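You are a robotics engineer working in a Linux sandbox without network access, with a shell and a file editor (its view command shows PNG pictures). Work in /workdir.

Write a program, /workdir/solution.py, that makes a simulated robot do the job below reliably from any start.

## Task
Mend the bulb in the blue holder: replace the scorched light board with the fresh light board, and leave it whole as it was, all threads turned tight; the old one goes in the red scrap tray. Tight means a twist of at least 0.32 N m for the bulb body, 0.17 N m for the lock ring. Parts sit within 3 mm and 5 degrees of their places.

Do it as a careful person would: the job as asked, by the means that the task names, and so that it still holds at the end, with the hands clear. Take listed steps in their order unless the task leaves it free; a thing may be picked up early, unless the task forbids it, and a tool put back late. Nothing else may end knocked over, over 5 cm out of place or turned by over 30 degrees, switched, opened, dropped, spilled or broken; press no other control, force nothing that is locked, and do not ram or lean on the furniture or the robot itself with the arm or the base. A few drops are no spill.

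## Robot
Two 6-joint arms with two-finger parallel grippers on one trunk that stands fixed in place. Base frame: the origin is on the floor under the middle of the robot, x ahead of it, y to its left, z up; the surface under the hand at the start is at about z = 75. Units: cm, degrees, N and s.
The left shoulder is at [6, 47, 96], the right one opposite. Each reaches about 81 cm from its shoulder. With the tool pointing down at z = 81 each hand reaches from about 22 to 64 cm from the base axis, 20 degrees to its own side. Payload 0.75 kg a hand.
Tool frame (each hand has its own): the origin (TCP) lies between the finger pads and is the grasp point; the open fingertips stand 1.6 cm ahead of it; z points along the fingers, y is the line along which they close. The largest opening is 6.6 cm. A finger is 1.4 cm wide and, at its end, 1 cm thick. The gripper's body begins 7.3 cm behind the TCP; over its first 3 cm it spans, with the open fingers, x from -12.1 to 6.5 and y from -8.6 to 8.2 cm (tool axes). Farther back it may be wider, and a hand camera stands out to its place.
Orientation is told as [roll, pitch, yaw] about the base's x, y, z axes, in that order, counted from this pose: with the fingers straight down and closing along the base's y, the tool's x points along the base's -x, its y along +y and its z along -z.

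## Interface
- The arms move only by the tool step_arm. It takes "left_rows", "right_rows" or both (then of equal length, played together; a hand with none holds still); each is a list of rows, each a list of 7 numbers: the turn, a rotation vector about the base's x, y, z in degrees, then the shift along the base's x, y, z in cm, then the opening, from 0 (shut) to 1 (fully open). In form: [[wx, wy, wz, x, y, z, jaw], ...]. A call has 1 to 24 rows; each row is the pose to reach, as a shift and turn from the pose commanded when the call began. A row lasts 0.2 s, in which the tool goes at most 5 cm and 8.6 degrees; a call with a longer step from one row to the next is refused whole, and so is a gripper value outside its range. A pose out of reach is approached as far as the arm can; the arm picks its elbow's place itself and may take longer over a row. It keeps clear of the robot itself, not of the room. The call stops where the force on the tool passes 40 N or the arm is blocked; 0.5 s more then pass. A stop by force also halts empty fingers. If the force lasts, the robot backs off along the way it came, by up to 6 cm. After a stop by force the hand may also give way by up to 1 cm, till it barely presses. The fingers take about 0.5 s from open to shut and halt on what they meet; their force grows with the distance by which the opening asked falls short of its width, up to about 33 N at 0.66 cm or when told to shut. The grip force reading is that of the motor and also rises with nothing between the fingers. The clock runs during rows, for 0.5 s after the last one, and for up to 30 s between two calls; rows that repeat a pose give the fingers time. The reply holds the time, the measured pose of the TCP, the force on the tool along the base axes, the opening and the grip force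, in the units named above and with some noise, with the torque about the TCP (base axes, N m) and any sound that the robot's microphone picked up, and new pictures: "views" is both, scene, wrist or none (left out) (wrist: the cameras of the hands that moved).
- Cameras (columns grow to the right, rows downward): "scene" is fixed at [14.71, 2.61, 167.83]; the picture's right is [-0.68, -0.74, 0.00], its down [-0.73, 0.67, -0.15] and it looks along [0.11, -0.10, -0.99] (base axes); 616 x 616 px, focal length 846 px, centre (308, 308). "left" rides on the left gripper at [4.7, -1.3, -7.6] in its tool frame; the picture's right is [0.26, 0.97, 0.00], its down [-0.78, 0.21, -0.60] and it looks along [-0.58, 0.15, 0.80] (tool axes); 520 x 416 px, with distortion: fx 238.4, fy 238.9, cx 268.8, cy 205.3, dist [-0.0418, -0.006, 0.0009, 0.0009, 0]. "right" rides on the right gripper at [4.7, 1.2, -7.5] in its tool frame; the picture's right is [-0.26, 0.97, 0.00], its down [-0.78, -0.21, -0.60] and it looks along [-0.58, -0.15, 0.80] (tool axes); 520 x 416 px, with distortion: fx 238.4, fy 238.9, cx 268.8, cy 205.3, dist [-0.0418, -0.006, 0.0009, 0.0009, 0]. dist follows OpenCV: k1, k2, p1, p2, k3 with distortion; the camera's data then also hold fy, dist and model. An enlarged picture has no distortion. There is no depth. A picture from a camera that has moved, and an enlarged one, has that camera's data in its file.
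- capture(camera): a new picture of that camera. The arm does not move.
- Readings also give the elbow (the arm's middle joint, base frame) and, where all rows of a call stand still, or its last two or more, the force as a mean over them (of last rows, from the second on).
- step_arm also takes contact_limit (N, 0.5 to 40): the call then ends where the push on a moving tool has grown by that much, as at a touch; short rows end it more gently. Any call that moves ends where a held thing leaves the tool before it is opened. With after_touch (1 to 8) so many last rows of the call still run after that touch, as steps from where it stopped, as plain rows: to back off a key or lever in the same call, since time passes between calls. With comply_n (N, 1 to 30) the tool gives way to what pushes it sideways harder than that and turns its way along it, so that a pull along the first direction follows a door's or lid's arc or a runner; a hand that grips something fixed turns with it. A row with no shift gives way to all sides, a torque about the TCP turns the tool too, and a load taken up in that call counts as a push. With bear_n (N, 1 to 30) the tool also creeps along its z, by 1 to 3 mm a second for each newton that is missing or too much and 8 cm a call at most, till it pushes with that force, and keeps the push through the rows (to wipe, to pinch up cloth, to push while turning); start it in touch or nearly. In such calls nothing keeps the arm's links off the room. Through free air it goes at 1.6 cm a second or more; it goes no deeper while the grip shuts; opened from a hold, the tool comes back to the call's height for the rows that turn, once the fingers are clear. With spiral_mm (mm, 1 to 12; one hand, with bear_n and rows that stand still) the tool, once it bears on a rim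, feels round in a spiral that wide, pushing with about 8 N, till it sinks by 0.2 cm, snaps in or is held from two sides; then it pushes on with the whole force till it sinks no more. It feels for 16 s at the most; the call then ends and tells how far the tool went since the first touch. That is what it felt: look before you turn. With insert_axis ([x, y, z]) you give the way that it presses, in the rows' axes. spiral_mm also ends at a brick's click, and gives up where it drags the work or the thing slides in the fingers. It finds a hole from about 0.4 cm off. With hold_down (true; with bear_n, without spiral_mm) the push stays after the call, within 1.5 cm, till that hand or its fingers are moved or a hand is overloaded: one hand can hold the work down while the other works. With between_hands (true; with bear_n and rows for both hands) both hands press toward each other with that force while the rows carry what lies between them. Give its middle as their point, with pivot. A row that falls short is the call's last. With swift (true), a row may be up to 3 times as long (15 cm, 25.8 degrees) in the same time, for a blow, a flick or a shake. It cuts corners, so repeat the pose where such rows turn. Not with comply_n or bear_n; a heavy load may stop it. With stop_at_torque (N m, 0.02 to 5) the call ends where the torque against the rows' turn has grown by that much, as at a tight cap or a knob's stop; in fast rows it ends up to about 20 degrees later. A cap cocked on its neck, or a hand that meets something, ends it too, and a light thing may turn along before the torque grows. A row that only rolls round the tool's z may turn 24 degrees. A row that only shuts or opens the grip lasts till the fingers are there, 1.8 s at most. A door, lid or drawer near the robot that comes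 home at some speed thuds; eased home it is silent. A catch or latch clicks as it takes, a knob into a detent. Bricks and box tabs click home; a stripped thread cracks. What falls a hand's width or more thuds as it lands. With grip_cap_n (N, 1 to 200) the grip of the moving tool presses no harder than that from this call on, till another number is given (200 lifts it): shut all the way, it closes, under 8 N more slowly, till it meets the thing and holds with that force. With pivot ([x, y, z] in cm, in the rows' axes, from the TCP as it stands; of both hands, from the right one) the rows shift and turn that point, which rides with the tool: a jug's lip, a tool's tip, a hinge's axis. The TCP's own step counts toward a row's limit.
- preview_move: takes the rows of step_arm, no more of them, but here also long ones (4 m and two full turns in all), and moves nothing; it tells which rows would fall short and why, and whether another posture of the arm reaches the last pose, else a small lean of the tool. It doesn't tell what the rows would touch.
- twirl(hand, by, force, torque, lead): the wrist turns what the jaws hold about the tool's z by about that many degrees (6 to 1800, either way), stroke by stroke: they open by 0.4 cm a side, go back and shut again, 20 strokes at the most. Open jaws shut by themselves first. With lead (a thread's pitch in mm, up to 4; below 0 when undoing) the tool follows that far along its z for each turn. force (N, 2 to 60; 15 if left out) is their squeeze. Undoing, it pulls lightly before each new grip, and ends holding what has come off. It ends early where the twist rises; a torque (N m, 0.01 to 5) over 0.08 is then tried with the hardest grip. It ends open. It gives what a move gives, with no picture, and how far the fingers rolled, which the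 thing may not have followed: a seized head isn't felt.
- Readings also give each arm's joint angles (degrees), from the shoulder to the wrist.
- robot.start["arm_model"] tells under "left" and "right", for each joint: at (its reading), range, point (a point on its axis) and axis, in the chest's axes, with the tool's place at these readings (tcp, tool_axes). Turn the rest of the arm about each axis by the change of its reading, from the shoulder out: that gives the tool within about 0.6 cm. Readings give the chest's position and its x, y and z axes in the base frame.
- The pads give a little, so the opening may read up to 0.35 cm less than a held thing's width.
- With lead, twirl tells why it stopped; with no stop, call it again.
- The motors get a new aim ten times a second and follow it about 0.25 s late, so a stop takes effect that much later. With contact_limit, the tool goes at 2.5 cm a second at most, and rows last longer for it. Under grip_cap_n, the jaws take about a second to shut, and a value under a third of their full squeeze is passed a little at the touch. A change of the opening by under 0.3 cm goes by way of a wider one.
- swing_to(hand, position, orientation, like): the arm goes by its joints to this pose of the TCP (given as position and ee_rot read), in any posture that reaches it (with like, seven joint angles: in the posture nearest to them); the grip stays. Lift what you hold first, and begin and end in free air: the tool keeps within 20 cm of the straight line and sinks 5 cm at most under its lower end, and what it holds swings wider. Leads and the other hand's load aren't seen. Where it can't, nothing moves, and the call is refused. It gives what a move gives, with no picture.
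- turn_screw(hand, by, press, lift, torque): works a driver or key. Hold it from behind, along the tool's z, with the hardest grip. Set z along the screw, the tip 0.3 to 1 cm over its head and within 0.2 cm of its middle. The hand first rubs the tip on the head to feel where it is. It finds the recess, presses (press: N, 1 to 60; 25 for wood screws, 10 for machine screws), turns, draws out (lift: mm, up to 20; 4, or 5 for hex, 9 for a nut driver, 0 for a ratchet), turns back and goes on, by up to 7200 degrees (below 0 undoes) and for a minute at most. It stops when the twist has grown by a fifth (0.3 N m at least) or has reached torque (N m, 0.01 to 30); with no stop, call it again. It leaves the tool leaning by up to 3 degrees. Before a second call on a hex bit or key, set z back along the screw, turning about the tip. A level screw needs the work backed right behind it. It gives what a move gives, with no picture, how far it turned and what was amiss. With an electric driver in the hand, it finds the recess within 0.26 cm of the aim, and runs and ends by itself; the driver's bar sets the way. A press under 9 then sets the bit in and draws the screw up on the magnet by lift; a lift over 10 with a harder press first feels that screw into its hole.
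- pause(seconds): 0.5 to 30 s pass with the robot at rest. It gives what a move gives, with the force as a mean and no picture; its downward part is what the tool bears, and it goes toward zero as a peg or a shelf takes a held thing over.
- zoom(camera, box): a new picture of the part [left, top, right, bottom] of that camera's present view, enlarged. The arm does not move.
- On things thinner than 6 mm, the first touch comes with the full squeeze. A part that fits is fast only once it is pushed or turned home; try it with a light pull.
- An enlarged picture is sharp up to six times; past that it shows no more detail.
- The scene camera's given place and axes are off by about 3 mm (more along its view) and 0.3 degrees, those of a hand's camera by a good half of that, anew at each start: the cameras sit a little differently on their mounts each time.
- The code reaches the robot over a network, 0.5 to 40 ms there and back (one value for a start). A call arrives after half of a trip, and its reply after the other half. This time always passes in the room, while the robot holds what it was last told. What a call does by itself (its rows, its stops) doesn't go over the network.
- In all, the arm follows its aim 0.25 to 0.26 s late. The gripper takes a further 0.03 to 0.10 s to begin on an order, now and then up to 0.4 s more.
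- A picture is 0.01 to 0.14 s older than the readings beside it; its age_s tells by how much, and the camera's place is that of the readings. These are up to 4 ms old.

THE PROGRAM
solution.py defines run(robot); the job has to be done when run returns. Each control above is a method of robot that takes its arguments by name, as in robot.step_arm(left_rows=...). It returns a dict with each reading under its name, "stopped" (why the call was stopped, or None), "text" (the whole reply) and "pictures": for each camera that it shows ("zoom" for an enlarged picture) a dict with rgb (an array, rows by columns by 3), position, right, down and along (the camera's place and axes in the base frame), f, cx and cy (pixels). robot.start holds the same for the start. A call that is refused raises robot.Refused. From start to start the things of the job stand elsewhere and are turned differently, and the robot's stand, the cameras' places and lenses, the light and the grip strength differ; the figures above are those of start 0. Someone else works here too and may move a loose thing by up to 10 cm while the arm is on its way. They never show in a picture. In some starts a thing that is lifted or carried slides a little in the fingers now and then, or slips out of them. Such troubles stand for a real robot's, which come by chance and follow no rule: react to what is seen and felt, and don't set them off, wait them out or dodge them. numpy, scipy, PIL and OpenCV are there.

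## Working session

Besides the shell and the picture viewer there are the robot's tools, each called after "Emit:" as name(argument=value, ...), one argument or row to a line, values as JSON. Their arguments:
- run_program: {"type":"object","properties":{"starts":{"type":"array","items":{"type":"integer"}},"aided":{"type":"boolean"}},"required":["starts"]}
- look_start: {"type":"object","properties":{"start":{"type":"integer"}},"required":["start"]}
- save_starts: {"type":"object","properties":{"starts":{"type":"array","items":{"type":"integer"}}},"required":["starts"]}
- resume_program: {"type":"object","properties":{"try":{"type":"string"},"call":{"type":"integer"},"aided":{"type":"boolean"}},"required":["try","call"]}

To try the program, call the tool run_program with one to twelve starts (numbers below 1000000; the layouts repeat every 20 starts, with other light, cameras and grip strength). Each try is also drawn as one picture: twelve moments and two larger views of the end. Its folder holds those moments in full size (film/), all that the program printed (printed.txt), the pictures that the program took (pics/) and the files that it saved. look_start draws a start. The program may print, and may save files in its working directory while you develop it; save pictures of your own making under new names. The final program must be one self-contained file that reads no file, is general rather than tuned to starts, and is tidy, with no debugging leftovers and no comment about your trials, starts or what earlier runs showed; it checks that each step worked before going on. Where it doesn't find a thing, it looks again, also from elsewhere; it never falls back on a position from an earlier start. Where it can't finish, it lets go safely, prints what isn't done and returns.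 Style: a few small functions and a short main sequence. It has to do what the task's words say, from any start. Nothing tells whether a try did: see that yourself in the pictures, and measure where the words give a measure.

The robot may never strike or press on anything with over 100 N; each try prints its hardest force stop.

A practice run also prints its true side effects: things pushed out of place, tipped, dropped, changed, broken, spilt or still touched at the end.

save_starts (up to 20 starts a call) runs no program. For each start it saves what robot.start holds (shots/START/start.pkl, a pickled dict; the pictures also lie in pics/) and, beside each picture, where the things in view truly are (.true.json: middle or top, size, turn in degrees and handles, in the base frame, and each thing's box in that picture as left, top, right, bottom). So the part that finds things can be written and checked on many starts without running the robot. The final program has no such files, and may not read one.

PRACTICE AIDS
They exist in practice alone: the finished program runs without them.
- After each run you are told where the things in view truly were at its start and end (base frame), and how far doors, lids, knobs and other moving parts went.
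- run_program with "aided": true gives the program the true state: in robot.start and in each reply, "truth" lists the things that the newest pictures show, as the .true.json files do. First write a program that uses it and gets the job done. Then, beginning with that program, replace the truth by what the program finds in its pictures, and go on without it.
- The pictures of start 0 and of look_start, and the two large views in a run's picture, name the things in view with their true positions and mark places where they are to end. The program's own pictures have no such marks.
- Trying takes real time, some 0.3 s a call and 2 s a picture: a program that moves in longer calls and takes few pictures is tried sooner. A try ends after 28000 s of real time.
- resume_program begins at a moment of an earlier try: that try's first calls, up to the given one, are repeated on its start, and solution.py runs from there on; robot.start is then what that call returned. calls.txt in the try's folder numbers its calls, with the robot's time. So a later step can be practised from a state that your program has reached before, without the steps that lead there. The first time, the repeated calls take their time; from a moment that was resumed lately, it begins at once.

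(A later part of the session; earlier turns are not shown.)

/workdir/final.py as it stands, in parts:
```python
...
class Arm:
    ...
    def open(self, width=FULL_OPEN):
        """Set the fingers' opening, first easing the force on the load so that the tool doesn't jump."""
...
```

Emit:
run_program(
  starts=[1010,1011,1012,1013,1014,1015,1016,1017,1018,1019],
)

```text
start 1010: the program ran to its end; ended at 371 s after 394 calls; force stops 0; side effects: none; picture: runs/047_start1010/film.png
truly, at the start (base frame, cm): bulb body middle [31.0, -4.5, 80.8], turned -90.0 degrees; fresh light board middle [28.2, -15.2, 76.1], turned 87.0 degrees; milky dome middle [31.0, -4.5, 86.6], turned -90.0 degrees; red scrap tray top [27.9, 10.5, 75.4], turned -63.0 degrees; spring stand iron plug middle [48.7, -14.0, 80.1], turned 90.0 degrees; short stand iron plug middle [48.7, -8.0, 80.1], turned 90.0 degrees; red scrap tray middle [27.9, 10.5, 76.1], turned -63.0 degrees; iron strip switch middle [48.6, -2.5, 78.1], turned to -12.0 degrees (shut -12.0, open 12.0); empty bulb housing middle [55.1, 22.8, 76.9], turned 71.0 degrees; spring stand iron cord middle [62.1, -4.8, 78.0]; worn green sponge middle [61.8, 3.8, 78.0]; short stand iron cord middle [63.1, -6.3, 77.1]; flux brush middle [64.1, -8.9, 77.0], turned -85.0 degrees; teal sponge middle [64.7, 11.4, 78.3]; bottle cap middle [71.6, 10.8, 91.3], turned -90.0 degrees; spare bulb diffuser middle [69.5, -8.0, 78.3], turned -90.0 degrees
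truly, at the end (base frame, cm): bulb body middle [31.0, -4.5, 80.8], turned -90.0 degrees; milky dome middle [31.0, -4.5, 86.6], turned -89.0 degrees; scorched light board middle [27.9, 10.8, 76.5], turned -100.0 degrees; red scrap tray top [27.9, 10.5, 75.4], turned -63.0 degrees; tweezers middle [47.9, 47.2, 75.5], turned 76.0 degrees; tweezer leaf middle [48.2, 45.9, 75.4], turned to -0.0 degrees (shut 0.0, open 4.0); driver chip middle [48.3, 58.0, 75.1], turned -50.0 degrees; red probe lead middle [50.5, 56.2, 75.3]; spring stand iron plug middle [48.7, -14.0, 80.1], turned 90.0 degrees; red scrap tray middle [27.9, 10.5, 76.1], turned -63.0 degrees; empty bulb housing middle [55.1, 22.8, 76.9], turned 71.0 degrees; desoldering pump middle [60.6, 32.5, 76.3], turned -173.0 degrees; thread seal tape spool middle [61.1, 52.0, 76.3], turned -90.0 degrees; short stand iron plug middle [48.7, -8.0, 80.1], turned 90.0 degrees; black probe lead middle [54.7, 66.9, 75.4]
truly, parts that move: iron strip switch turns from -12 (shut) to 12 (open) degrees: -12 at the start, -12 to -12 on the way, -12 at the end; tweezer leaf turns from 0 (shut) to 4 (open) degrees: -0 at the start, -0 to -0 on the way, -0 at the end

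start 1011: the program ran to its end; ended at 403 s after 419 calls; force stops 0; side effects: none; picture: runs/047_start1011/film.png
truly, at the start (base frame, cm): bulb body middle [46.0, -9.5, 80.8], turned -90.0 degrees; fresh light board middle [43.7, -22.1, 76.1], turned -108.0 degrees; milky dome middle [46.0, -9.5, 86.6], turned -90.0 degrees; red scrap tray top [42.7, 4.0, 75.4], turned -73.0 degrees; red scrap tray middle [42.7, 4.0, 76.1], turned -73.0 degrees; spring stand iron plug middle [63.7, -19.0, 80.1], turned 90.0 degrees
truly, at the end (base frame, cm): bulb body middle [46.0, -9.5, 80.8], turned -90.0 degrees; fresh light board middle [46.0, -9.5, 85.0], turned -99.0 degrees; milky dome middle [46.0, -9.5, 86.6], turned -89.0 degrees; scorched light board middle [42.8, 4.4, 76.5], turned -61.0 degrees; red scrap tray top [42.7, 4.0, 75.4], turned -73.0 degrees
truly, parts that move: iron strip switch turns from -12 (shut) to 12 (open) degrees: -12 at the start, -12 to -12 on the way, -12 at the end

start 1012: the program ran to its end; ended at 386 s after 419 calls; force stops 0; side effects: none; picture: runs/047_start1012/film.png
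truly, at the start (base frame, cm): bulb body middle [31.0, -9.5, 80.8], turned -90.0 degrees; fresh light board middle [30.0, -22.2, 76.1], turned 176.0 degrees; milky dome middle [31.0, -9.5, 86.6], turned -90.0 degrees; red scrap tray top [38.2, 3.3, 75.4], turned 170.0 degrees; red scrap tray middle [38.2, 3.3, 76.1], turned 170.0 degrees; iron strip switch middle [48.6, -7.5, 78.1], turned to -12.0 degrees (shut -12.0, open 12.0); short stand iron plug middle [48.7, -13.0, 80.1], turned 90.0 degrees; spring stand iron plug middle [48.7, -19.0, 80.1], turned 90.0 degrees; empty bulb housing middle [55.1, 17.8, 76.9], turned 71.0 degrees; worn green sponge middle [61.8, -1.2, 78.0]; spring stand iron cord middle [62.1, -9.8, 78.0]; teal sponge middle [64.7, 6.4, 78.3]; bottle cap middle [71.6, 5.8, 91.3], turned -90.0 degrees; short stand iron cord middle [63.1, -11.3, 77.1]; spare led board middle [67.0, -5.1, 79.3], turned -93.0 degrees; flux brush middle [64.1, -13.9, 77.0], turned -85.0 degrees
truly, at the end (base frame, cm): bulb body middle [31.0, -9.5, 80.8], turned -90.0 degrees; fresh light board middle [31.0, -9.5, 85.0], turned -76.0 degrees; milky dome middle [31.0, -9.5, 86.6], turned -90.0 degrees; scorched light board middle [38.2, 3.4, 76.5], turned -90.0 degrees; red scrap tray top [38.2, 3.4, 75.4], turned 171.0 degrees; tweezers middle [47.9, 42.2, 75.5], turned 76.0 degrees; tweezer leaf middle [48.2, 40.9, 75.4], turned to -0.0 degrees (shut 0.0, open 4.0); driver chip middle [48.3, 53.0, 75.1], turned -50.0 degrees; red probe lead middle [50.5, 51.2, 75.3]; spring stand iron plug middle [48.7, -19.0, 80.1], turned 90.0 degrees; red test probe middle [54.4, 49.6, 75.5], turned 97.0 degrees; short stand iron plug middle [48.7, -13.0, 80.1], turned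 90.0 degrees; black probe lead middle [54.7, 61.9, 75.4]; desoldering pump middle [60.6, 27.5, 76.3], turned -173.0 degrees; empty bulb housing middle [55.1, 17.8, 76.9], turned 71.0 degrees; red tester clip middle [53.4, 65.2, 75.5], turned -98.0 degrees
truly, parts that move: iron strip switch turns from -12 (shut) to 12 (open) degrees: -12 at the start, -12 to -12 on the way, -12 at the end; tweezer leaf turns from 0 (shut) to 4 (open) degrees: -0 at the start, -0 to -0 on the way, -0 at the end

start 1013: the program ran to its end; ended at 378 s after 392 calls; force stops 0; side effects: none; picture: runs/047_start1013/film.png
truly, at the start (base frame, cm): bulb body middle [31.0, -4.5, 80.8], turned -90.0 degrees; fresh light board middle [27.7, -20.7, 76.1], turned -152.0 degrees; milky dome middle [31.0, -4.5, 86.6], turned -90.0 degrees; red scrap tray top [28.1, 9.7, 75.4], turned -65.0 degrees; spring stand iron plug middle [48.7, -14.0, 80.1], turned 90.0 degrees; red scrap tray middle [28.1, 9.7, 76.1], turned -65.0 degrees; short stand iron plug middle [48.7, -8.0, 80.1], turned 90.0 degrees; iron strip switch middle [48.6, -2.5, 78.1], turned to -12.0 degrees (shut -12.0, open 12.0); spring stand iron cord middle [62.1, -4.8, 78.0]; empty bulb housing middle [55.0, 22.8, 76.9], turned 71.0 degrees
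truly, at the end (base frame, cm): bulb body middle [31.0, -4.5, 80.8], turned -90.0 degrees; fresh light board middle [31.0, -4.5, 85.0], turned -121.0 degrees; milky dome middle [31.0, -4.5, 86.6], turned -130.0 degrees; scorched light board middle [28.2, 10.2, 76.5], turned -88.0 degrees; red scrap tray top [28.1, 9.7, 75.4], turned -65.0 degrees; red probe lead middle [50.5, 56.2, 75.3]; spring stand iron plug middle [48.7, -14.0, 80.1], turned 90.0 degrees; red scrap tray middle [28.1, 9.7, 76.1], turned -65.0 degrees; empty bulb housing middle [55.0, 22.8, 76.9], turned 71.0 degrees; desoldering pump middle [60.6, 32.5, 76.3], turned -173.0 degrees; short stand iron plug middle [48.7, -8.0, 80.1], turned 90.0 degrees; thread seal tape spool middle [61.1, 52.0, 76.3], turned -90.0 degrees
truly, parts that move: iron strip switch turns from -12 (shut) to 12 (open) degrees: -12 at the start, -12 to -12 on the way, -12 at the end

start 1014: the program ran to its end; ended at 390 s after 405 calls; force stops 0; side effects: none; picture: runs/047_start1014/film.png
truly, at the start (base frame, cm): bulb body middle [31.0, -9.5, 80.8], turned -90.0 degrees; fresh light board middle [23.7, -24.2, 76.1], turned -1.0 degrees; milky dome middle [31.0, -9.5, 86.6], turned -90.0 degrees; red scrap tray top [34.5, 3.8, 75.4], turned -105.0 degrees; red scrap tray middle [34.5, 3.8, 76.1], turned -105.0 degrees; iron strip switch middle [48.6, -7.5, 78.1], turned to -12.0 degrees (shut -12.0, open 12.0); short stand iron plug middle [48.7, -13.0, 80.1], turned 90.0 degrees; spring stand iron plug middle [48.7, -19.0, 80.1], turned 90.0 degrees; empty bulb housing middle [55.0, 17.8, 76.9], turned 71.0 degrees; worn green sponge middle [61.8, -1.2, 78.0]; spring stand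 iron cord middle [62.1, -9.8, 78.0]; teal sponge middle [64.7, 6.4, 78.3]; bottle cap middle [71.6, 5.8, 91.3], turned -90.0 degrees; short stand iron cord middle [63.1, -11.3, 77.1]; spare led board middle [67.0, -5.1, 79.3], turned -93.0 degrees; flux brush middle [64.1, -13.9, 77.0], turned -85.0 degrees
truly, at the end (base frame, cm): bulb body middle [31.0, -9.5, 80.8], turned -90.0 degrees; milky dome middle [31.0, -9.5, 86.6], turned -91.0 degrees; scorched light board middle [34.6, 3.9, 76.5], turned -76.0 degrees; red scrap tray top [34.6, 4.0, 75.4], turned -105.0 degrees; tweezers middle [47.9, 42.2, 75.5], turned 76.0 degrees; tweezer leaf middle [48.1, 40.9, 75.4], turned to -0.0 degrees (shut 0.0, open 4.0); driver chip middle [48.3, 53.0, 75.1], turned -50.0 degrees; red probe lead middle [50.5, 51.2, 75.3]; spring stand iron plug middle [48.7, -19.0, 80.1], turned 90.0 degrees; red test probe middle [54.4, 49.6, 75.5], turned 97.0 degrees; short stand iron plug middle [48.7, -13.0, 80.1], turned 90.0 degrees; black probe lead middle [54.6, 61.9, 75.4]; red probe plug middle [54.5, 62.4, 75.4], turned -98.0 degrees; desoldering pump middle [60.6, 27.5, 76.3], turned -173.0 degrees; red tester clip middle [53.4, 65.2, 75.5], turned -98.0 degrees; empty bulb housing middle [55.0, 17.8, 76.9], turned 71.0 degrees
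truly, parts that move: iron strip switch turns from -12 (shut) to 12 (open) degrees: -12 at the start, -12 to -12 on the way, -12 at the end; tweezer leaf turns from 0 (shut) to 4 (open) degrees: -0 at the start, -0 to -0 on the way, -0 at the end

start 1015: the program ran to its end; ended at 395 s after 409 calls; force stops 0; side effects: none; picture: runs/047_start1015/film.png
truly, at the start (base frame, cm): bulb body middle [36.0, 0.5, 80.8], turned -90.0 degrees; fresh light board middle [35.6, -10.2, 76.1], turned -119.0 degrees; milky dome middle [36.0, 0.5, 86.6], turned -90.0 degrees; red scrap tray top [42.4, 16.8, 75.4], turned -121.0 degrees; spring stand iron plug middle [53.7, -9.0, 80.1], turned 90.0 degrees; short stand iron plug middle [53.7, -3.0, 80.1], turned 90.0 degrees; iron strip switch middle [53.6, 2.5, 78.1], turned to -12.0 degrees (shut -12.0, open 12.0); red scrap tray middle [42.4, 16.8, 76.1], turned -121.0 degrees; spring stand iron cord middle [67.1, 0.2, 78.0]; short stand iron cord middle [68.1, -1.3, 77.1]; flux brush middle [69.1, -3.9, 77.0], turned -85.0 degrees
truly, at the end (base frame, cm): bulb body middle [36.0, 0.5, 80.8], turned -90.0 degrees; fresh light board middle [36.0, 0.5, 85.0], turned -16.0 degrees; milky dome middle [36.0, 0.5, 86.6], turned -86.0 degrees; scorched light board middle [42.4, 16.8, 76.5], turned -33.0 degrees; red scrap tray top [42.4, 16.8, 75.4], turned -121.0 degrees; red scrap tray middle [42.4, 16.8, 76.1], turned -121.0 degrees; tweezers middle [52.9, 52.2, 75.5], turned 76.0 degrees; tweezer leaf middle [53.2, 50.9, 75.4], turned to -0.0 degrees (shut 0.0, open 4.0); empty bulb housing middle [60.1, 27.8, 76.9], turned 71.0 degrees; driver chip middle [53.3, 63.0, 75.1], turned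 -50.0 degrees
truly, parts that move: iron strip switch turns from -12 (shut) to 12 (open) degrees: -12 at the start, -12 to -12 on the way, -12 at the end; tweezer leaf turns from 0 (shut) to 4 (open) degrees: -0 at the start, -0 to -0 on the way, -0 at the end

start 1016: the program ran to its end; ended at 386 s after 406 calls; force stops 0; side effects: none; picture: runs/047_start1016/film.png
truly, at the start (base frame, cm): bulb body middle [41.0, -9.5, 80.8], turned -90.0 degrees; fresh light board middle [42.3, -20.8, 76.1], turned 113.0 degrees; milky dome middle [41.0, -9.5, 86.6], turned -90.0 degrees; red scrap tray top [41.1, 4.7, 75.4], turned -97.0 degrees; red scrap tray middle [41.1, 4.7, 76.1], turned -97.0 degrees; iron strip switch middle [58.6, -7.5, 78.1], turned to -12.0 degrees (shut -12.0, open 12.0); short stand iron plug middle [58.7, -13.0, 80.1], turned 90.0 degrees; spring stand iron plug middle [58.7, -19.0, 80.1], turned 90.0 degrees; empty bulb housing middle [65.1, 17.8, 76.9], turned 71.0 degrees; worn green sponge middle [71.8, -1.2, 78.0]
truly, at the end (base frame, cm): bulb body middle [41.0, -9.5, 80.8], turned -90.0 degrees; fresh light board middle [41.0, -9.5, 85.0], turned -157.0 degrees; milky dome middle [41.0, -9.5, 86.6], turned -91.0 degrees; scorched light board middle [41.4, 4.7, 76.5], turned -92.0 degrees; red scrap tray top [41.1, 4.8, 75.4], turned -97.0 degrees; spring stand iron plug middle [58.7, -19.0, 80.1], turned 90.0 degrees
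truly, parts that move: iron strip switch turns from -12 (shut) to 12 (open) degrees: -12 at the start, -12 to -12 on the way, -12 at the end

start 1017: the program ran to its end; ended at 377 s after 402 calls; force stops 0; side effects: none; picture: runs/047_start1017/film.png
truly, at the start (base frame, cm): bulb body middle [31.0, -4.5, 80.8], turned -90.0 degrees; fresh light board middle [32.1, -19.0, 76.1], turned -38.0 degrees; milky dome middle [31.0, -4.5, 86.6], turned -90.0 degrees; red scrap tray top [37.8, 9.2, 75.4], turned -69.0 degrees; red scrap tray middle [37.8, 9.2, 76.1], turned -69.0 degrees; iron strip switch middle [48.6, -2.5, 78.1], turned to -12.0 degrees (shut -12.0, open 12.0); short stand iron plug middle [48.7, -8.0, 80.1], turned 90.0 degrees; spring stand iron plug middle [48.7, -14.0, 80.1], turned 90.0 degrees; empty bulb housing middle [55.1, 22.8, 76.9], turned 71.0 degrees; worn green sponge middle [61.8, 3.8, 78.0]; spring stand iron cord middle [62.1, -4.8, 78.0]; teal sponge middle [64.7, 11.4, 78.3]; bottle cap middle [71.6, 10.8, 91.3], turned -90.0 degrees; short stand iron cord middle [63.1, -6.3, 77.1]; spare led board middle [67.0, -0.1, 79.3], turned -93.0 degrees; flux brush middle [64.1, -8.9, 77.0], turned -85.0 degrees
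truly, at the end (base frame, cm): bulb body middle [31.0, -4.5, 80.8], turned -90.0 degrees; fresh light board middle [31.0, -4.5, 85.0], turned 15.0 degrees; milky dome middle [31.0, -4.5, 86.6], turned -81.0 degrees; scorched light board middle [37.8, 9.7, 76.5], turned -88.0 degrees; red scrap tray top [37.9, 9.3, 75.4], turned -69.0 degrees; tweezers middle [47.9, 47.2, 75.5], turned 76.0 degrees; tweezer leaf middle [48.2, 45.9, 75.4], turned to -0.0 degrees (shut 0.0, open 4.0); driver chip middle [48.3, 58.0, 75.1], turned -50.0 degrees; red probe lead middle [50.5, 56.2, 75.3]; spring stand iron plug middle [48.7, -14.0, 80.1], turned 90.0 degrees; empty bulb housing middle [55.1, 22.8, 76.9], turned 71.0 degrees; desoldering pump middle [60.6, 32.5, 76.3], turned -173.0 degrees; red scrap tray middle [37.9, 9.3, 76.1], turned -69.0 degrees; thread seal tape spool middle [61.1, 52.0, 76.3], turned -90.0 degrees; short stand iron plug middle [48.7, -8.0, 80.1], turned 90.0 degrees
truly, parts that move: iron strip switch turns from -12 (shut) to 12 (open) degrees: -12 at the start, -12 to -12 on the way, -12 at the end; tweezer leaf turns from 0 (shut) to 4 (open) degrees: -0 at the start, -0 to -0 on the way, -0 at the end

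start 1018: the program ran to its end; ended at 457 s after 454 calls; force stops 0; side effects: none; picture: runs/047_start1018/film.png
truly, at the start (base frame, cm): bulb body middle [41.0, 5.5, 80.8], turned -90.0 degrees; fresh light board middle [38.6, -12.3, 76.1], turned -172.0 degrees; milky dome middle [41.0, 5.5, 86.6], turned -90.0 degrees; red scrap tray top [36.7, 23.7, 75.4], turned -90.0 degrees; red scrap tray middle [36.7, 23.7, 76.1], turned -90.0 degrees; spring stand iron plug middle [58.7, -4.0, 80.1], turned 90.0 degrees; short stand iron plug middle [58.7, 2.0, 80.1], turned 90.0 degrees; iron strip switch middle [58.6, 7.5, 78.1], turned to -12.0 degrees (shut -12.0, open 12.0)
truly, at the end (base frame, cm): bulb body middle [41.0, 5.5, 80.8], turned -90.0 degrees; fresh light board middle [41.0, 5.5, 85.0], turned 96.0 degrees; milky dome middle [41.0, 5.5, 86.6], turned -90.0 degrees; scorched light board middle [36.6, 23.4, 76.5], turned -56.0 degrees; red scrap tray top [36.7, 23.6, 75.4], turned -90.0 degrees; red scrap tray middle [36.7, 23.6, 76.1], turned -90.0 degrees
truly, parts that move: iron strip switch turns from -12 (shut) to 12 (open) degrees: -12 at the start, -12 to -12 on the way, -12 at the end; pump release button slides from 0 (shut) to 3 (open) mm: -0 at the start, -0 to -0 on the way, -0 at the end

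start 1019: the program ran to its end; ended at 386 s after 407 calls; force stops 0; side effects: none; picture: runs/047_start1019/film.png
truly, at the start (base frame, cm): bulb body middle [36.0, 5.5, 80.8], turned -90.0 degrees; fresh light board middle [26.9, 9.7, 76.1], turned 16.0 degrees; milky dome middle [36.0, 5.5, 86.6], turned -90.0 degrees; red scrap tray top [34.5, 23.4, 75.4], turned -73.0 degrees; spring stand iron plug middle [53.7, -4.0, 80.1], turned 90.0 degrees; short stand iron plug middle [53.7, 2.0, 80.1], turned 90.0 degrees; red scrap tray middle [34.5, 23.4, 76.1], turned -73.0 degrees; empty bulb housing middle [60.0, 32.8, 76.9], turned 71.0 degrees; iron strip switch middle [53.6, 7.5, 78.1], turned to -12.0 degrees (shut -12.0, open 12.0); desoldering pump middle [65.6, 42.5, 76.3], turned -173.0 degrees; bottle cap middle [76.6, 20.8, 91.3], turned -90.0 degrees; teal sponge middle [69.7, 21.4, 78.3]; tweezers middle [52.9, 57.2, 75.5], turned 76.0 degrees; tweezer leaf middle [53.1, 55.9, 75.4], turned to -0.0 degrees (shut 0.0, open 4.0); worn green sponge middle [66.8, 13.8, 78.0]; spring stand iron cord middle [67.1, 5.2, 78.0]
truly, at the end (base frame, cm): bulb body middle [36.0, 5.5, 80.8], turned -90.0 degrees; milky dome middle [36.0, 5.5, 86.6], turned -90.0 degrees; scorched light board middle [34.6, 23.4, 76.5], turned -76.0 degrees; red scrap tray top [34.5, 23.3, 75.4], turned -73.0 degrees; red scrap tray middle [34.5, 23.3, 76.1], turned -73.0 degrees; tweezers middle [52.9, 57.2, 75.5], turned 76.0 degrees; tweezer leaf middle [53.1, 55.9, 75.4], turned to -0.0 degrees (shut 0.0, open 4.0); empty bulb housing middle [60.0, 32.8, 76.9], turned 71.0 degrees
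truly, parts that move: iron strip switch turns from -12 (shut) to 12 (open) degrees: -12 at the start, -12 to -12 on the way, -12 at the end; tweezer leaf turns from 0 (shut) to 4 (open) degrees: -0 at the start, -0 to -0 on the way, -0 at the end
```

```bash
cd /workdir && wc -c runs/047_*/printed.txt | tail -1 && python3 - <<'E'
import glob,json,cv2,numpy as np
A=[];Bs=[]
for d in sorted(glob.glob('runs/04[67]_start*')):
    hand=[]
    for p in sorted(glob.glob(d+'/pics/*_zoom.png')):
        j=json.load(open(p[:-4]+'.json'))
        if j['position'][2]<140: hand.append(p)
    a=cv2.resize(cv2.imread(hand[-9]),(300,240)); cv2.putText(a,d[-4:],(5,22),0,.7,(0,255,0),2); A.append(a)
    b=cv2.imread(sorted(glob.glob(d+'/film/*.png'))[-1]); b=cv2.resize(b,(300,300),interpolation=cv2.INTER_AREA); cv2.putText(b,d[-4:],(5,22),0,.7,(0,255,0),2); Bs.append(b)
cv2.imwrite('pics/final_rings.png',np.vstack([np.hstack(A[i:i+5]) for i in range(0,20,5)]))
cv2.imwrite('pics/final_ends.png',np.vstack([np.hstack(Bs[i:i+5]) for i in range(0,20,5)]))
for d in sorted(glob.glob('runs/04[67]_start*')):
    L=[l.split() for l in open(d+'/calls.txt')]
    print(d[-4:],len(L),'zooms',sum(l[3]=='zoom' for l in L),'swings',sum(l[3]=='swing_to' for l in L))
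E
md5sum solution.py final.py runs/047_start1019/solution.py
```

```text
0 total
1000 410 zooms 64 swings 2
1001 411 zooms 64 swings 2
1002 552 zooms 87 swings 4
1003 406 zooms 64 swings 2
1004 412 zooms 66 swings 2
1005 417 zooms 65 swings 2
1006 474 zooms 68 swings 2
1007 481 zooms 76 swings 3
1008 395 zooms 64 swings 2
1009 386 zooms 64 swings 2
1010 394 zooms 64 swings 2
1011 419 zooms 69 swings 2
1012 419 zooms 71 swings 2
1013 392 zooms 64 swings 2
1014 405 zooms 64 swings 2
1015 409 zooms 64 swings 2
1016 406 zooms 66 swings 2
1017 402 zooms 64 swings 2
1018 454 zooms 71 swings 2
1019 407 zooms 64 swings 2
24bdbf65afc90b4e0a6121252ad00dde  solution.py
24bdbf65afc90b4e0a6121252ad00dde  final.py
24bdbf65afc90b4e0a6121252ad00dde  runs/047_start1019/solution.py
```

View /workdir/pics/final_rings.png

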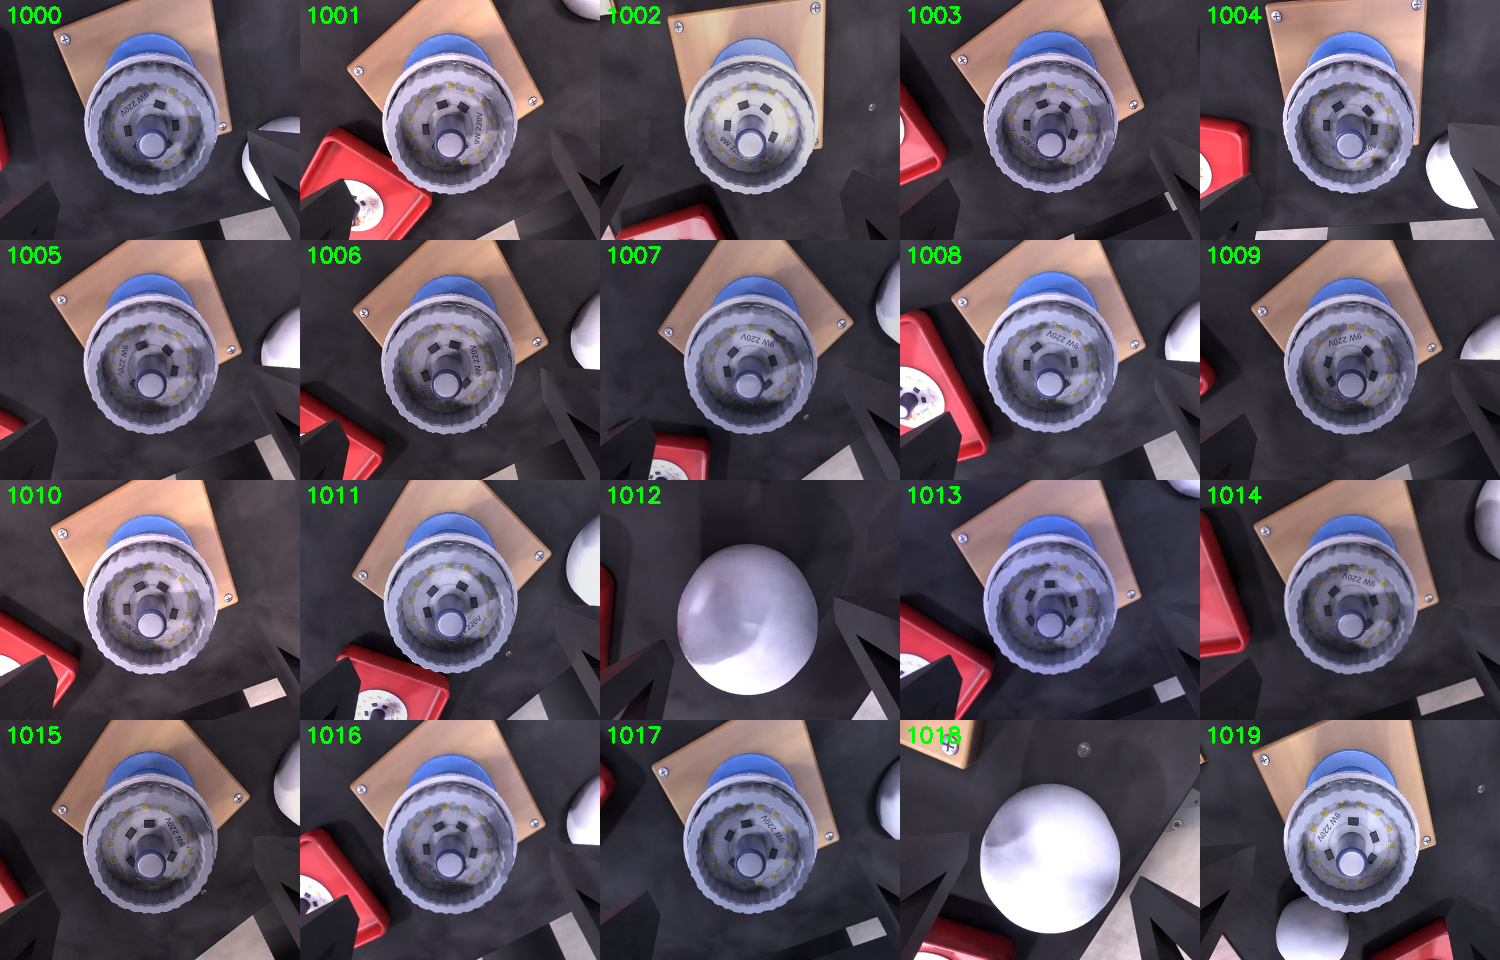

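View /workdir/pics/final_ends.png

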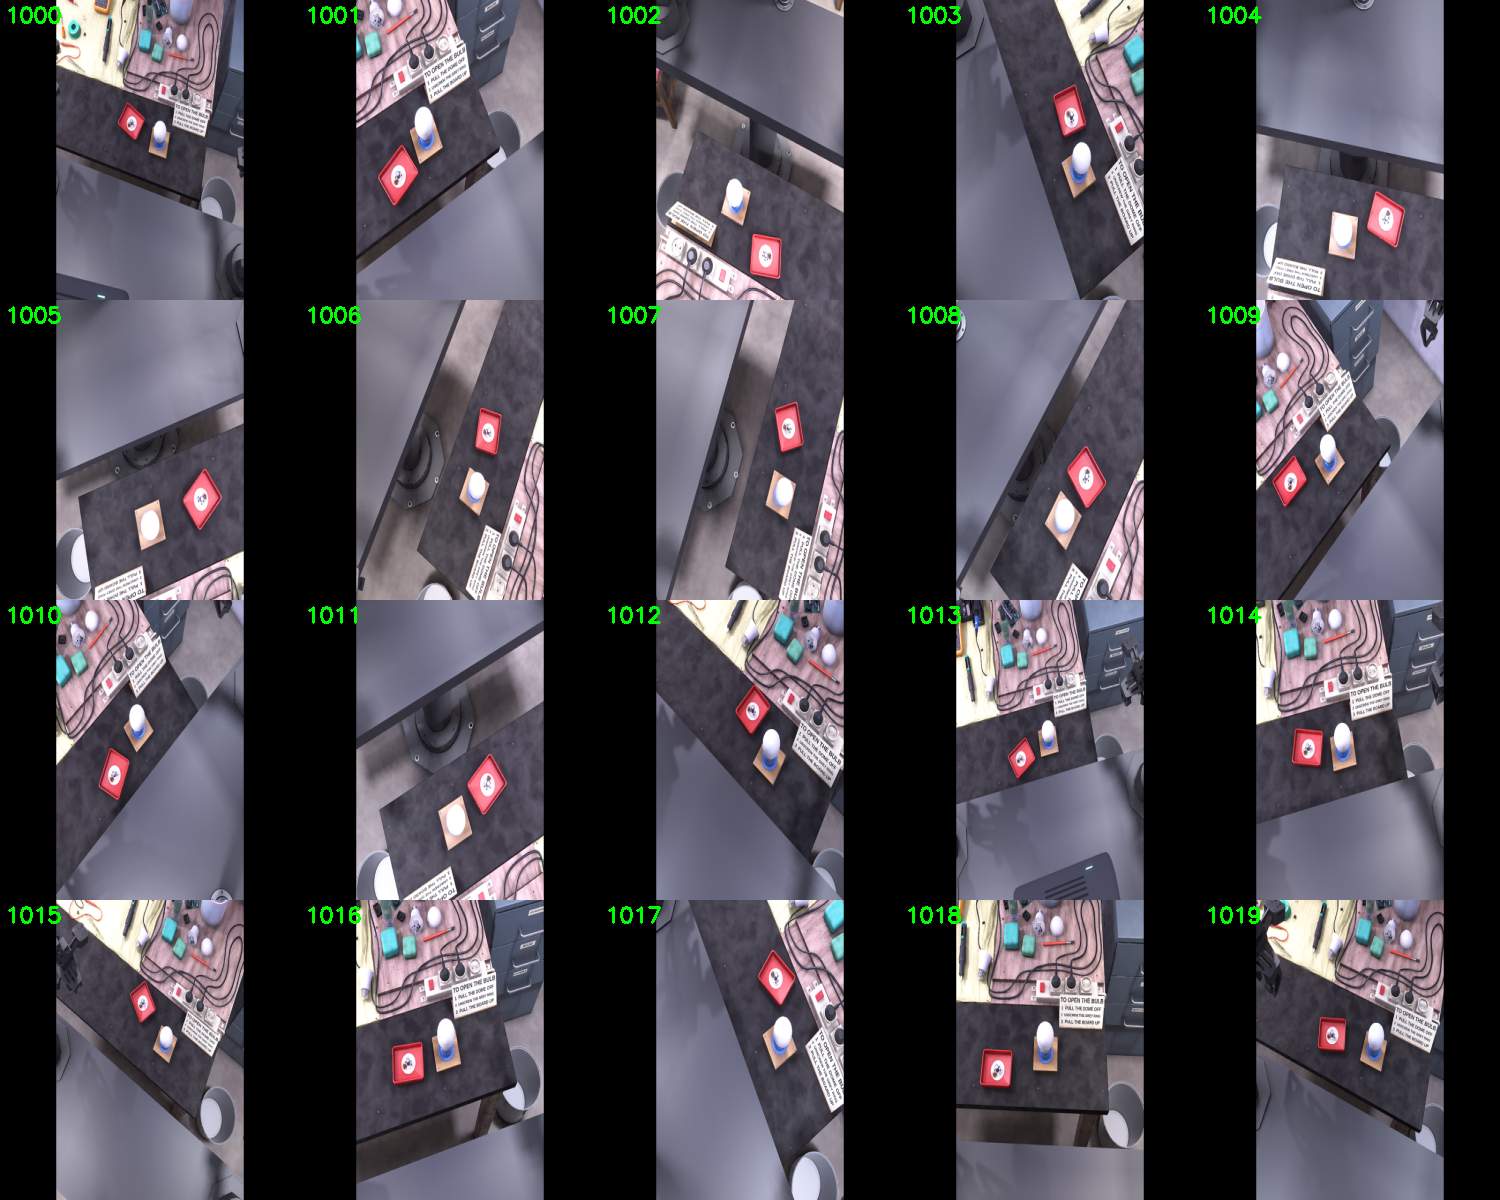

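```bash
cd /workdir && python3 - <<'E'
import glob,json,cv2,numpy as np
rows=[]
for s in ('046_start1007','047_start1011','047_start1012','047_start1018'):
    d='runs/'+s
    hand=[p for p in sorted(glob.glob(d+'/pics/*_zoom.png')) if json.load(open(p[:-4]+'.json'))['position'][2]<140][12:]
    ims=[]
    for p in hand:
        a=cv2.resize(cv2.imread(p),(130,104),interpolation=cv2.INTER_AREA); cv2.putText(a,s[-4:]+':'+p.split('/')[-1][:3],(2,12),0,.4,(0,255,0),1); ims.append(a)
    ims+=[ims[0]*0]*(-len(ims)%12)
    rows+=[np.hstack(ims[i:i+12]) for i in range(0,len(ims),12)]
cv2.imwrite('pics/final_extra.png',np.vstack(rows)); print(np.vstack(rows).shape)
E
```

```text
(1664, 1560, 3)
```

View /workdir/pics/final_extra.png

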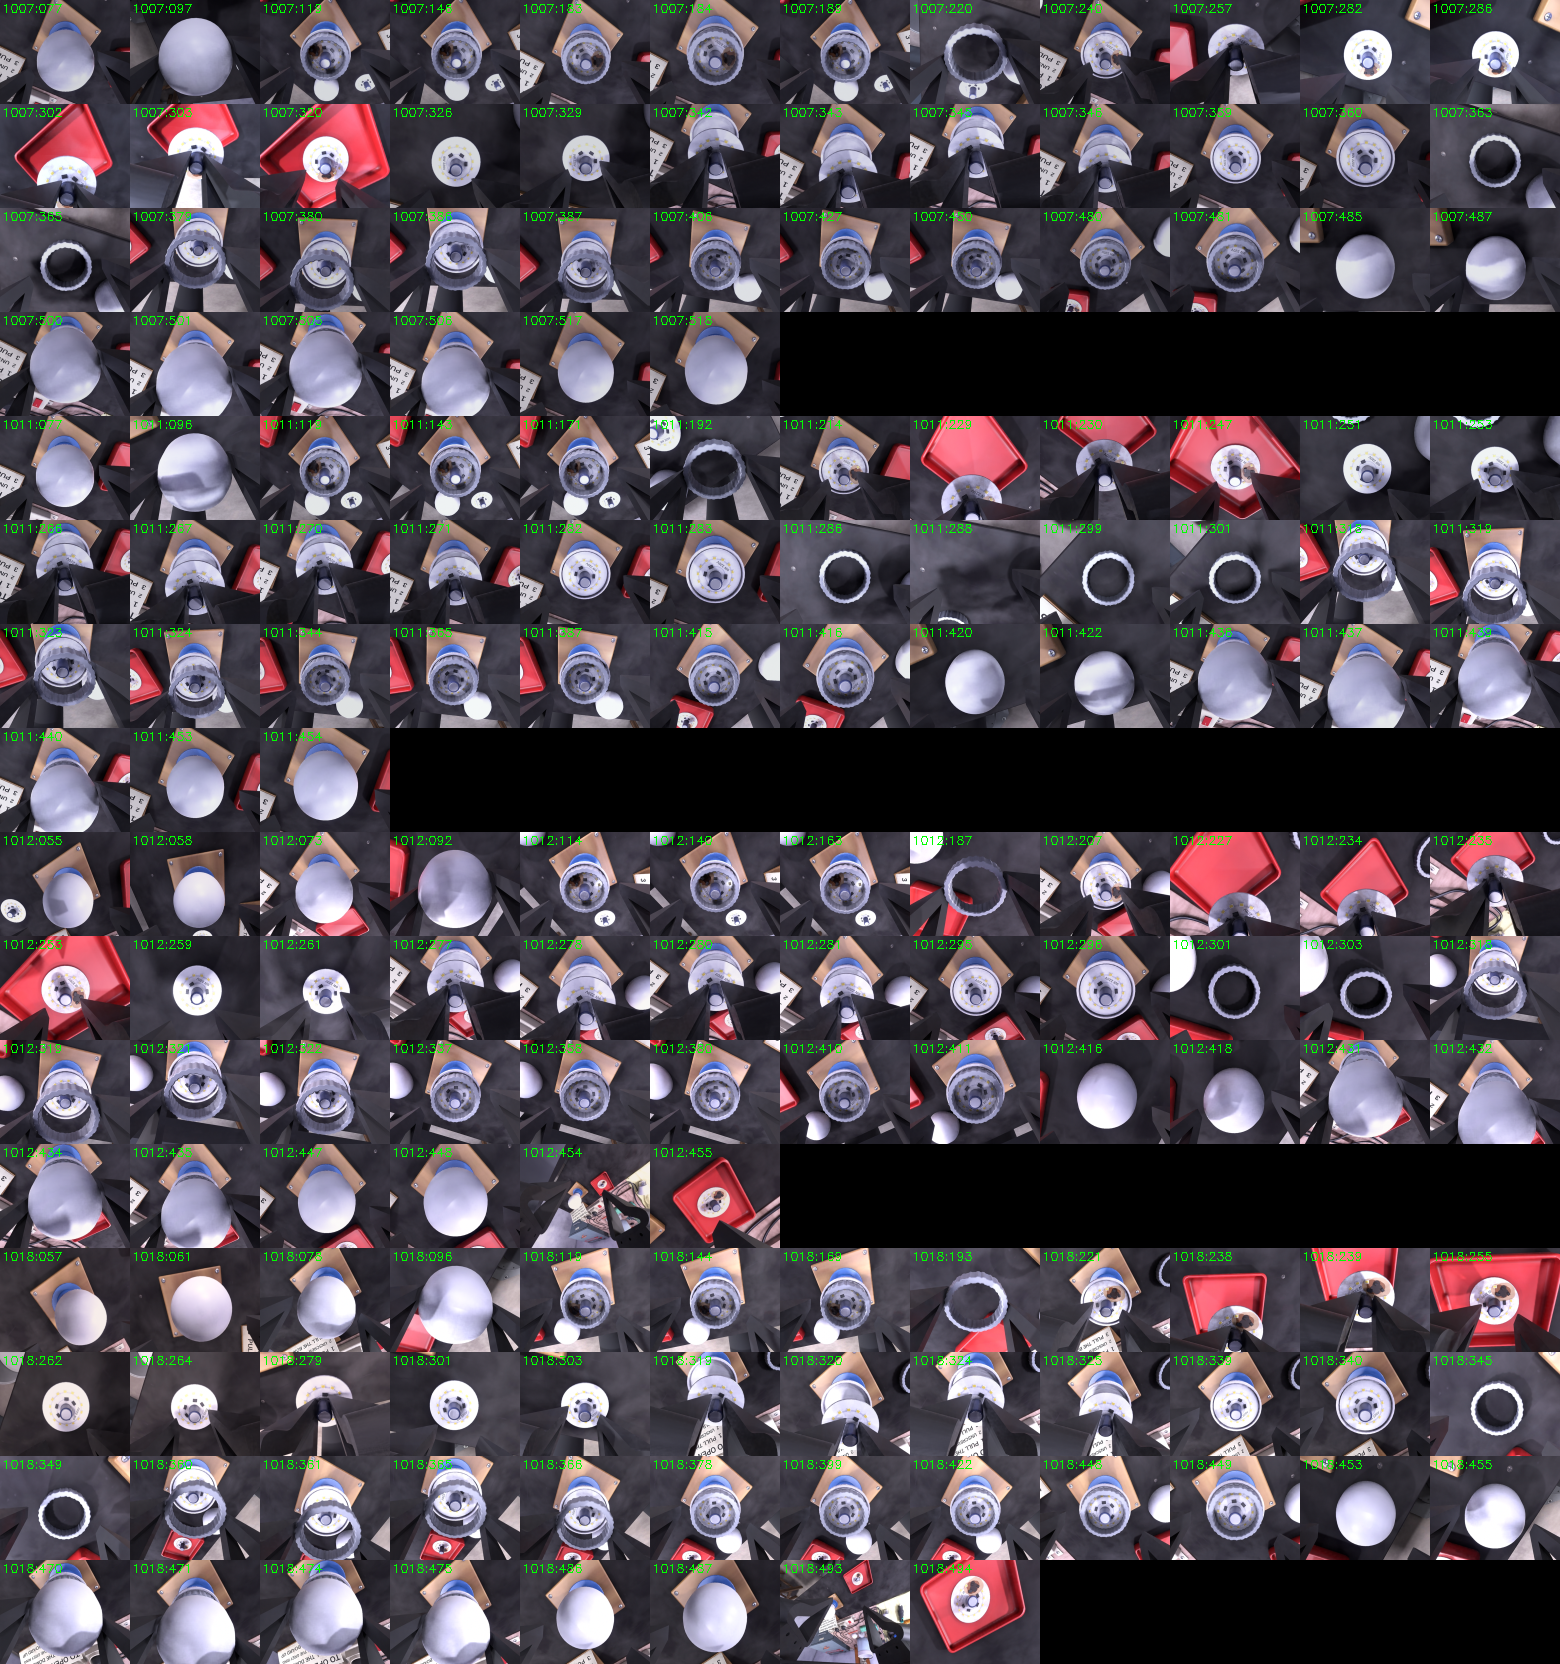

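```bash
cd /workdir && sed -n 122,170p runs/046_start1007/calls.txt | tr '\n' ';'
```

```text
122 121.4 s step_arm;123 122.3 s step_arm;124 123.1 s step_arm;125 123.8 s step_arm;126 123.8 s zoom;127 124.6 s step_arm;128 125.3 s step_arm;129 126.1 s step_arm;130 126.8 s step_arm;131 127.5 s step_arm;132 128.3 s step_arm;133 129.0 s step_arm;134 129.7 s step_arm;135 130.6 s step_arm;136 131.4 s step_arm;137 133.0 s step_arm;138 133.7 s step_arm;139 134.5 s step_arm;140 135.2 s step_arm;141 135.9 s step_arm;142 137.4 s step_arm;143 142.0 s step_arm;144 142.7 s step_arm;145 143.9 s step_arm;146 145.3 s step_arm;147 146.2 s step_arm;148 148.5 s step_arm;149 152.8 s step_arm;150 153.6 s swing_to;151 153.6 s zoom;152 153.6 s zoom;153 153.7 s zoom;154 153.8 s zoom;155 153.9 s zoom;156 154.1 s zoom;157 154.2 s zoom;158 158.5 s step_arm;159 158.5 s zoom;160 158.5 s zoom;161 160.9 s step_arm;162 161.7 s step_arm;163 162.4 s step_arm;164 162.4 s zoom;165 163.3 s step_arm;166 164.0 s step_arm;167 164.7 s step_arm;168 165.5 s step_arm;169 166.2 s step_arm;170 166.9 s step_arm;
```

```bash
cd /workdir && cat > solution.py <<'E'
def run(robot):
    print(robot.start["text"][:1500])
E
```

```text
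(no output)
```

Emit:
resume_program(
  try="046_start1007",
  call=145,
)

```text
start 1007: the program ran to its end; ended at 144 s after 0 calls; force stops 0; side effects: none; picture: runs/048_start1007/film.png
truly, at the start (base frame, cm): bulb body middle [46.0, -4.5, 80.8], turned -90.0 degrees; fresh light board middle [46.9, -18.6, 76.1], turned 16.0 degrees; milky dome middle [46.0, -4.5, 86.6], turned -90.0 degrees; red scrap tray top [42.9, 12.1, 75.4], turned -55.0 degrees; red scrap tray middle [42.9, 12.1, 76.1], turned -55.0 degrees; spring stand iron plug middle [63.7, -14.0, 80.1], turned 90.0 degrees; short stand iron plug middle [63.7, -8.0, 80.1], turned 90.0 degrees; iron strip switch middle [63.6, -2.5, 78.1], turned to -12.0 degrees (shut -12.0, open 12.0)
truly, at the end (base frame, cm): bulb body middle [46.0, -4.5, 80.8], turned -90.0 degrees; fresh light board middle [46.9, -18.6, 76.1], turned 16.0 degrees; lock ring middle [46.0, -4.5, 85.1], turned -168.0 degrees; milky dome middle [39.1, -13.0, 77.1], turned 140.0 degrees; scorched light board middle [46.0, -4.5, 85.0], turned -90.0 degrees; red scrap tray top [42.9, 12.1, 75.4], turned -55.0 degrees; short stand iron plug middle [63.7, -8.0, 80.1], turned 90.0 degrees; iron strip switch middle [63.6, -2.5, 78.1], turned to -12.0 degrees (shut -12.0, open 12.0); red scrap tray middle [42.9, 12.1, 76.1], turned -55.0 degrees; spring stand iron plug middle [63.7, -14.0, 80.1], turned 90.0 degrees; spring stand iron cord middle [77.1, -4.8, 78.0]; worn green sponge middle [76.8, 3.8, 78.0]; short stand iron cord middle [78.1, -6.3, 77.1]; flux brush middle [79.1, -8.9, 77.0], turned -85.0 degrees; spare led board middle [82.0, -0.1, 79.3], turned -93.0 degrees; empty bulb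 housing middle [70.1, 22.8, 76.9], turned 71.0 degrees
truly, parts that move: iron strip switch turns from -12 (shut) to 12 (open) degrees: -12 at the start, -12 to -12 on the way, -12 at the end
t: 144.2
left_position: [26.24, 41.24, 102.91]
left_ee_rot: [-0.8, -1.4, -17.2]
left_ft_force: [-0.6, 0.4, 1.0]
left_moment: [-0.04, -0.01, 0.03]
left_gripper_width: 6.6
left_gripper_force: 0.1
left_joint angles: [15.1, -29.0, 0.0, 123.3, 0.8, 84.4, -2.2]
left_elbow: [-3.07, 48.99, 125.1]
right_position: [46.03, -4.64, 88.14]
right_ee_rot: [-0.2, 0.4, -153.8]
right_ft_force: [-3.5, -5.3, 0.2]
right_moment: [0.11, -0.08, -0.01]
right_gripper_width: 0.0
right_gripper_force: 16.2
right_joint angles: [46.6, 55.7, 0.0, 34.0, 0.1, 89.8, -159.7]
right_elbow: [25.13, -26.45, 108.11]
right joints allow a turn about the tool's z of: [330.0, -10.0]
chest position: [0.0, -0.0, 96.02]
chest axes: [[1.0, 0.0, 0.0], [0.0, 1.0, 0.0], [0.0, 0.0, 1.0]]
stopped in row 1 (right hand): the held thing left the tool; the commanded pose is now the measured one
```

```bash
cd /workdir && cp final.py solution.py && md5sum solution.py && ls runs | tail -2
```

```text
24bdbf65afc90b4e0a6121252ad00dde  solution.py
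047_start1019
048_start1007
```

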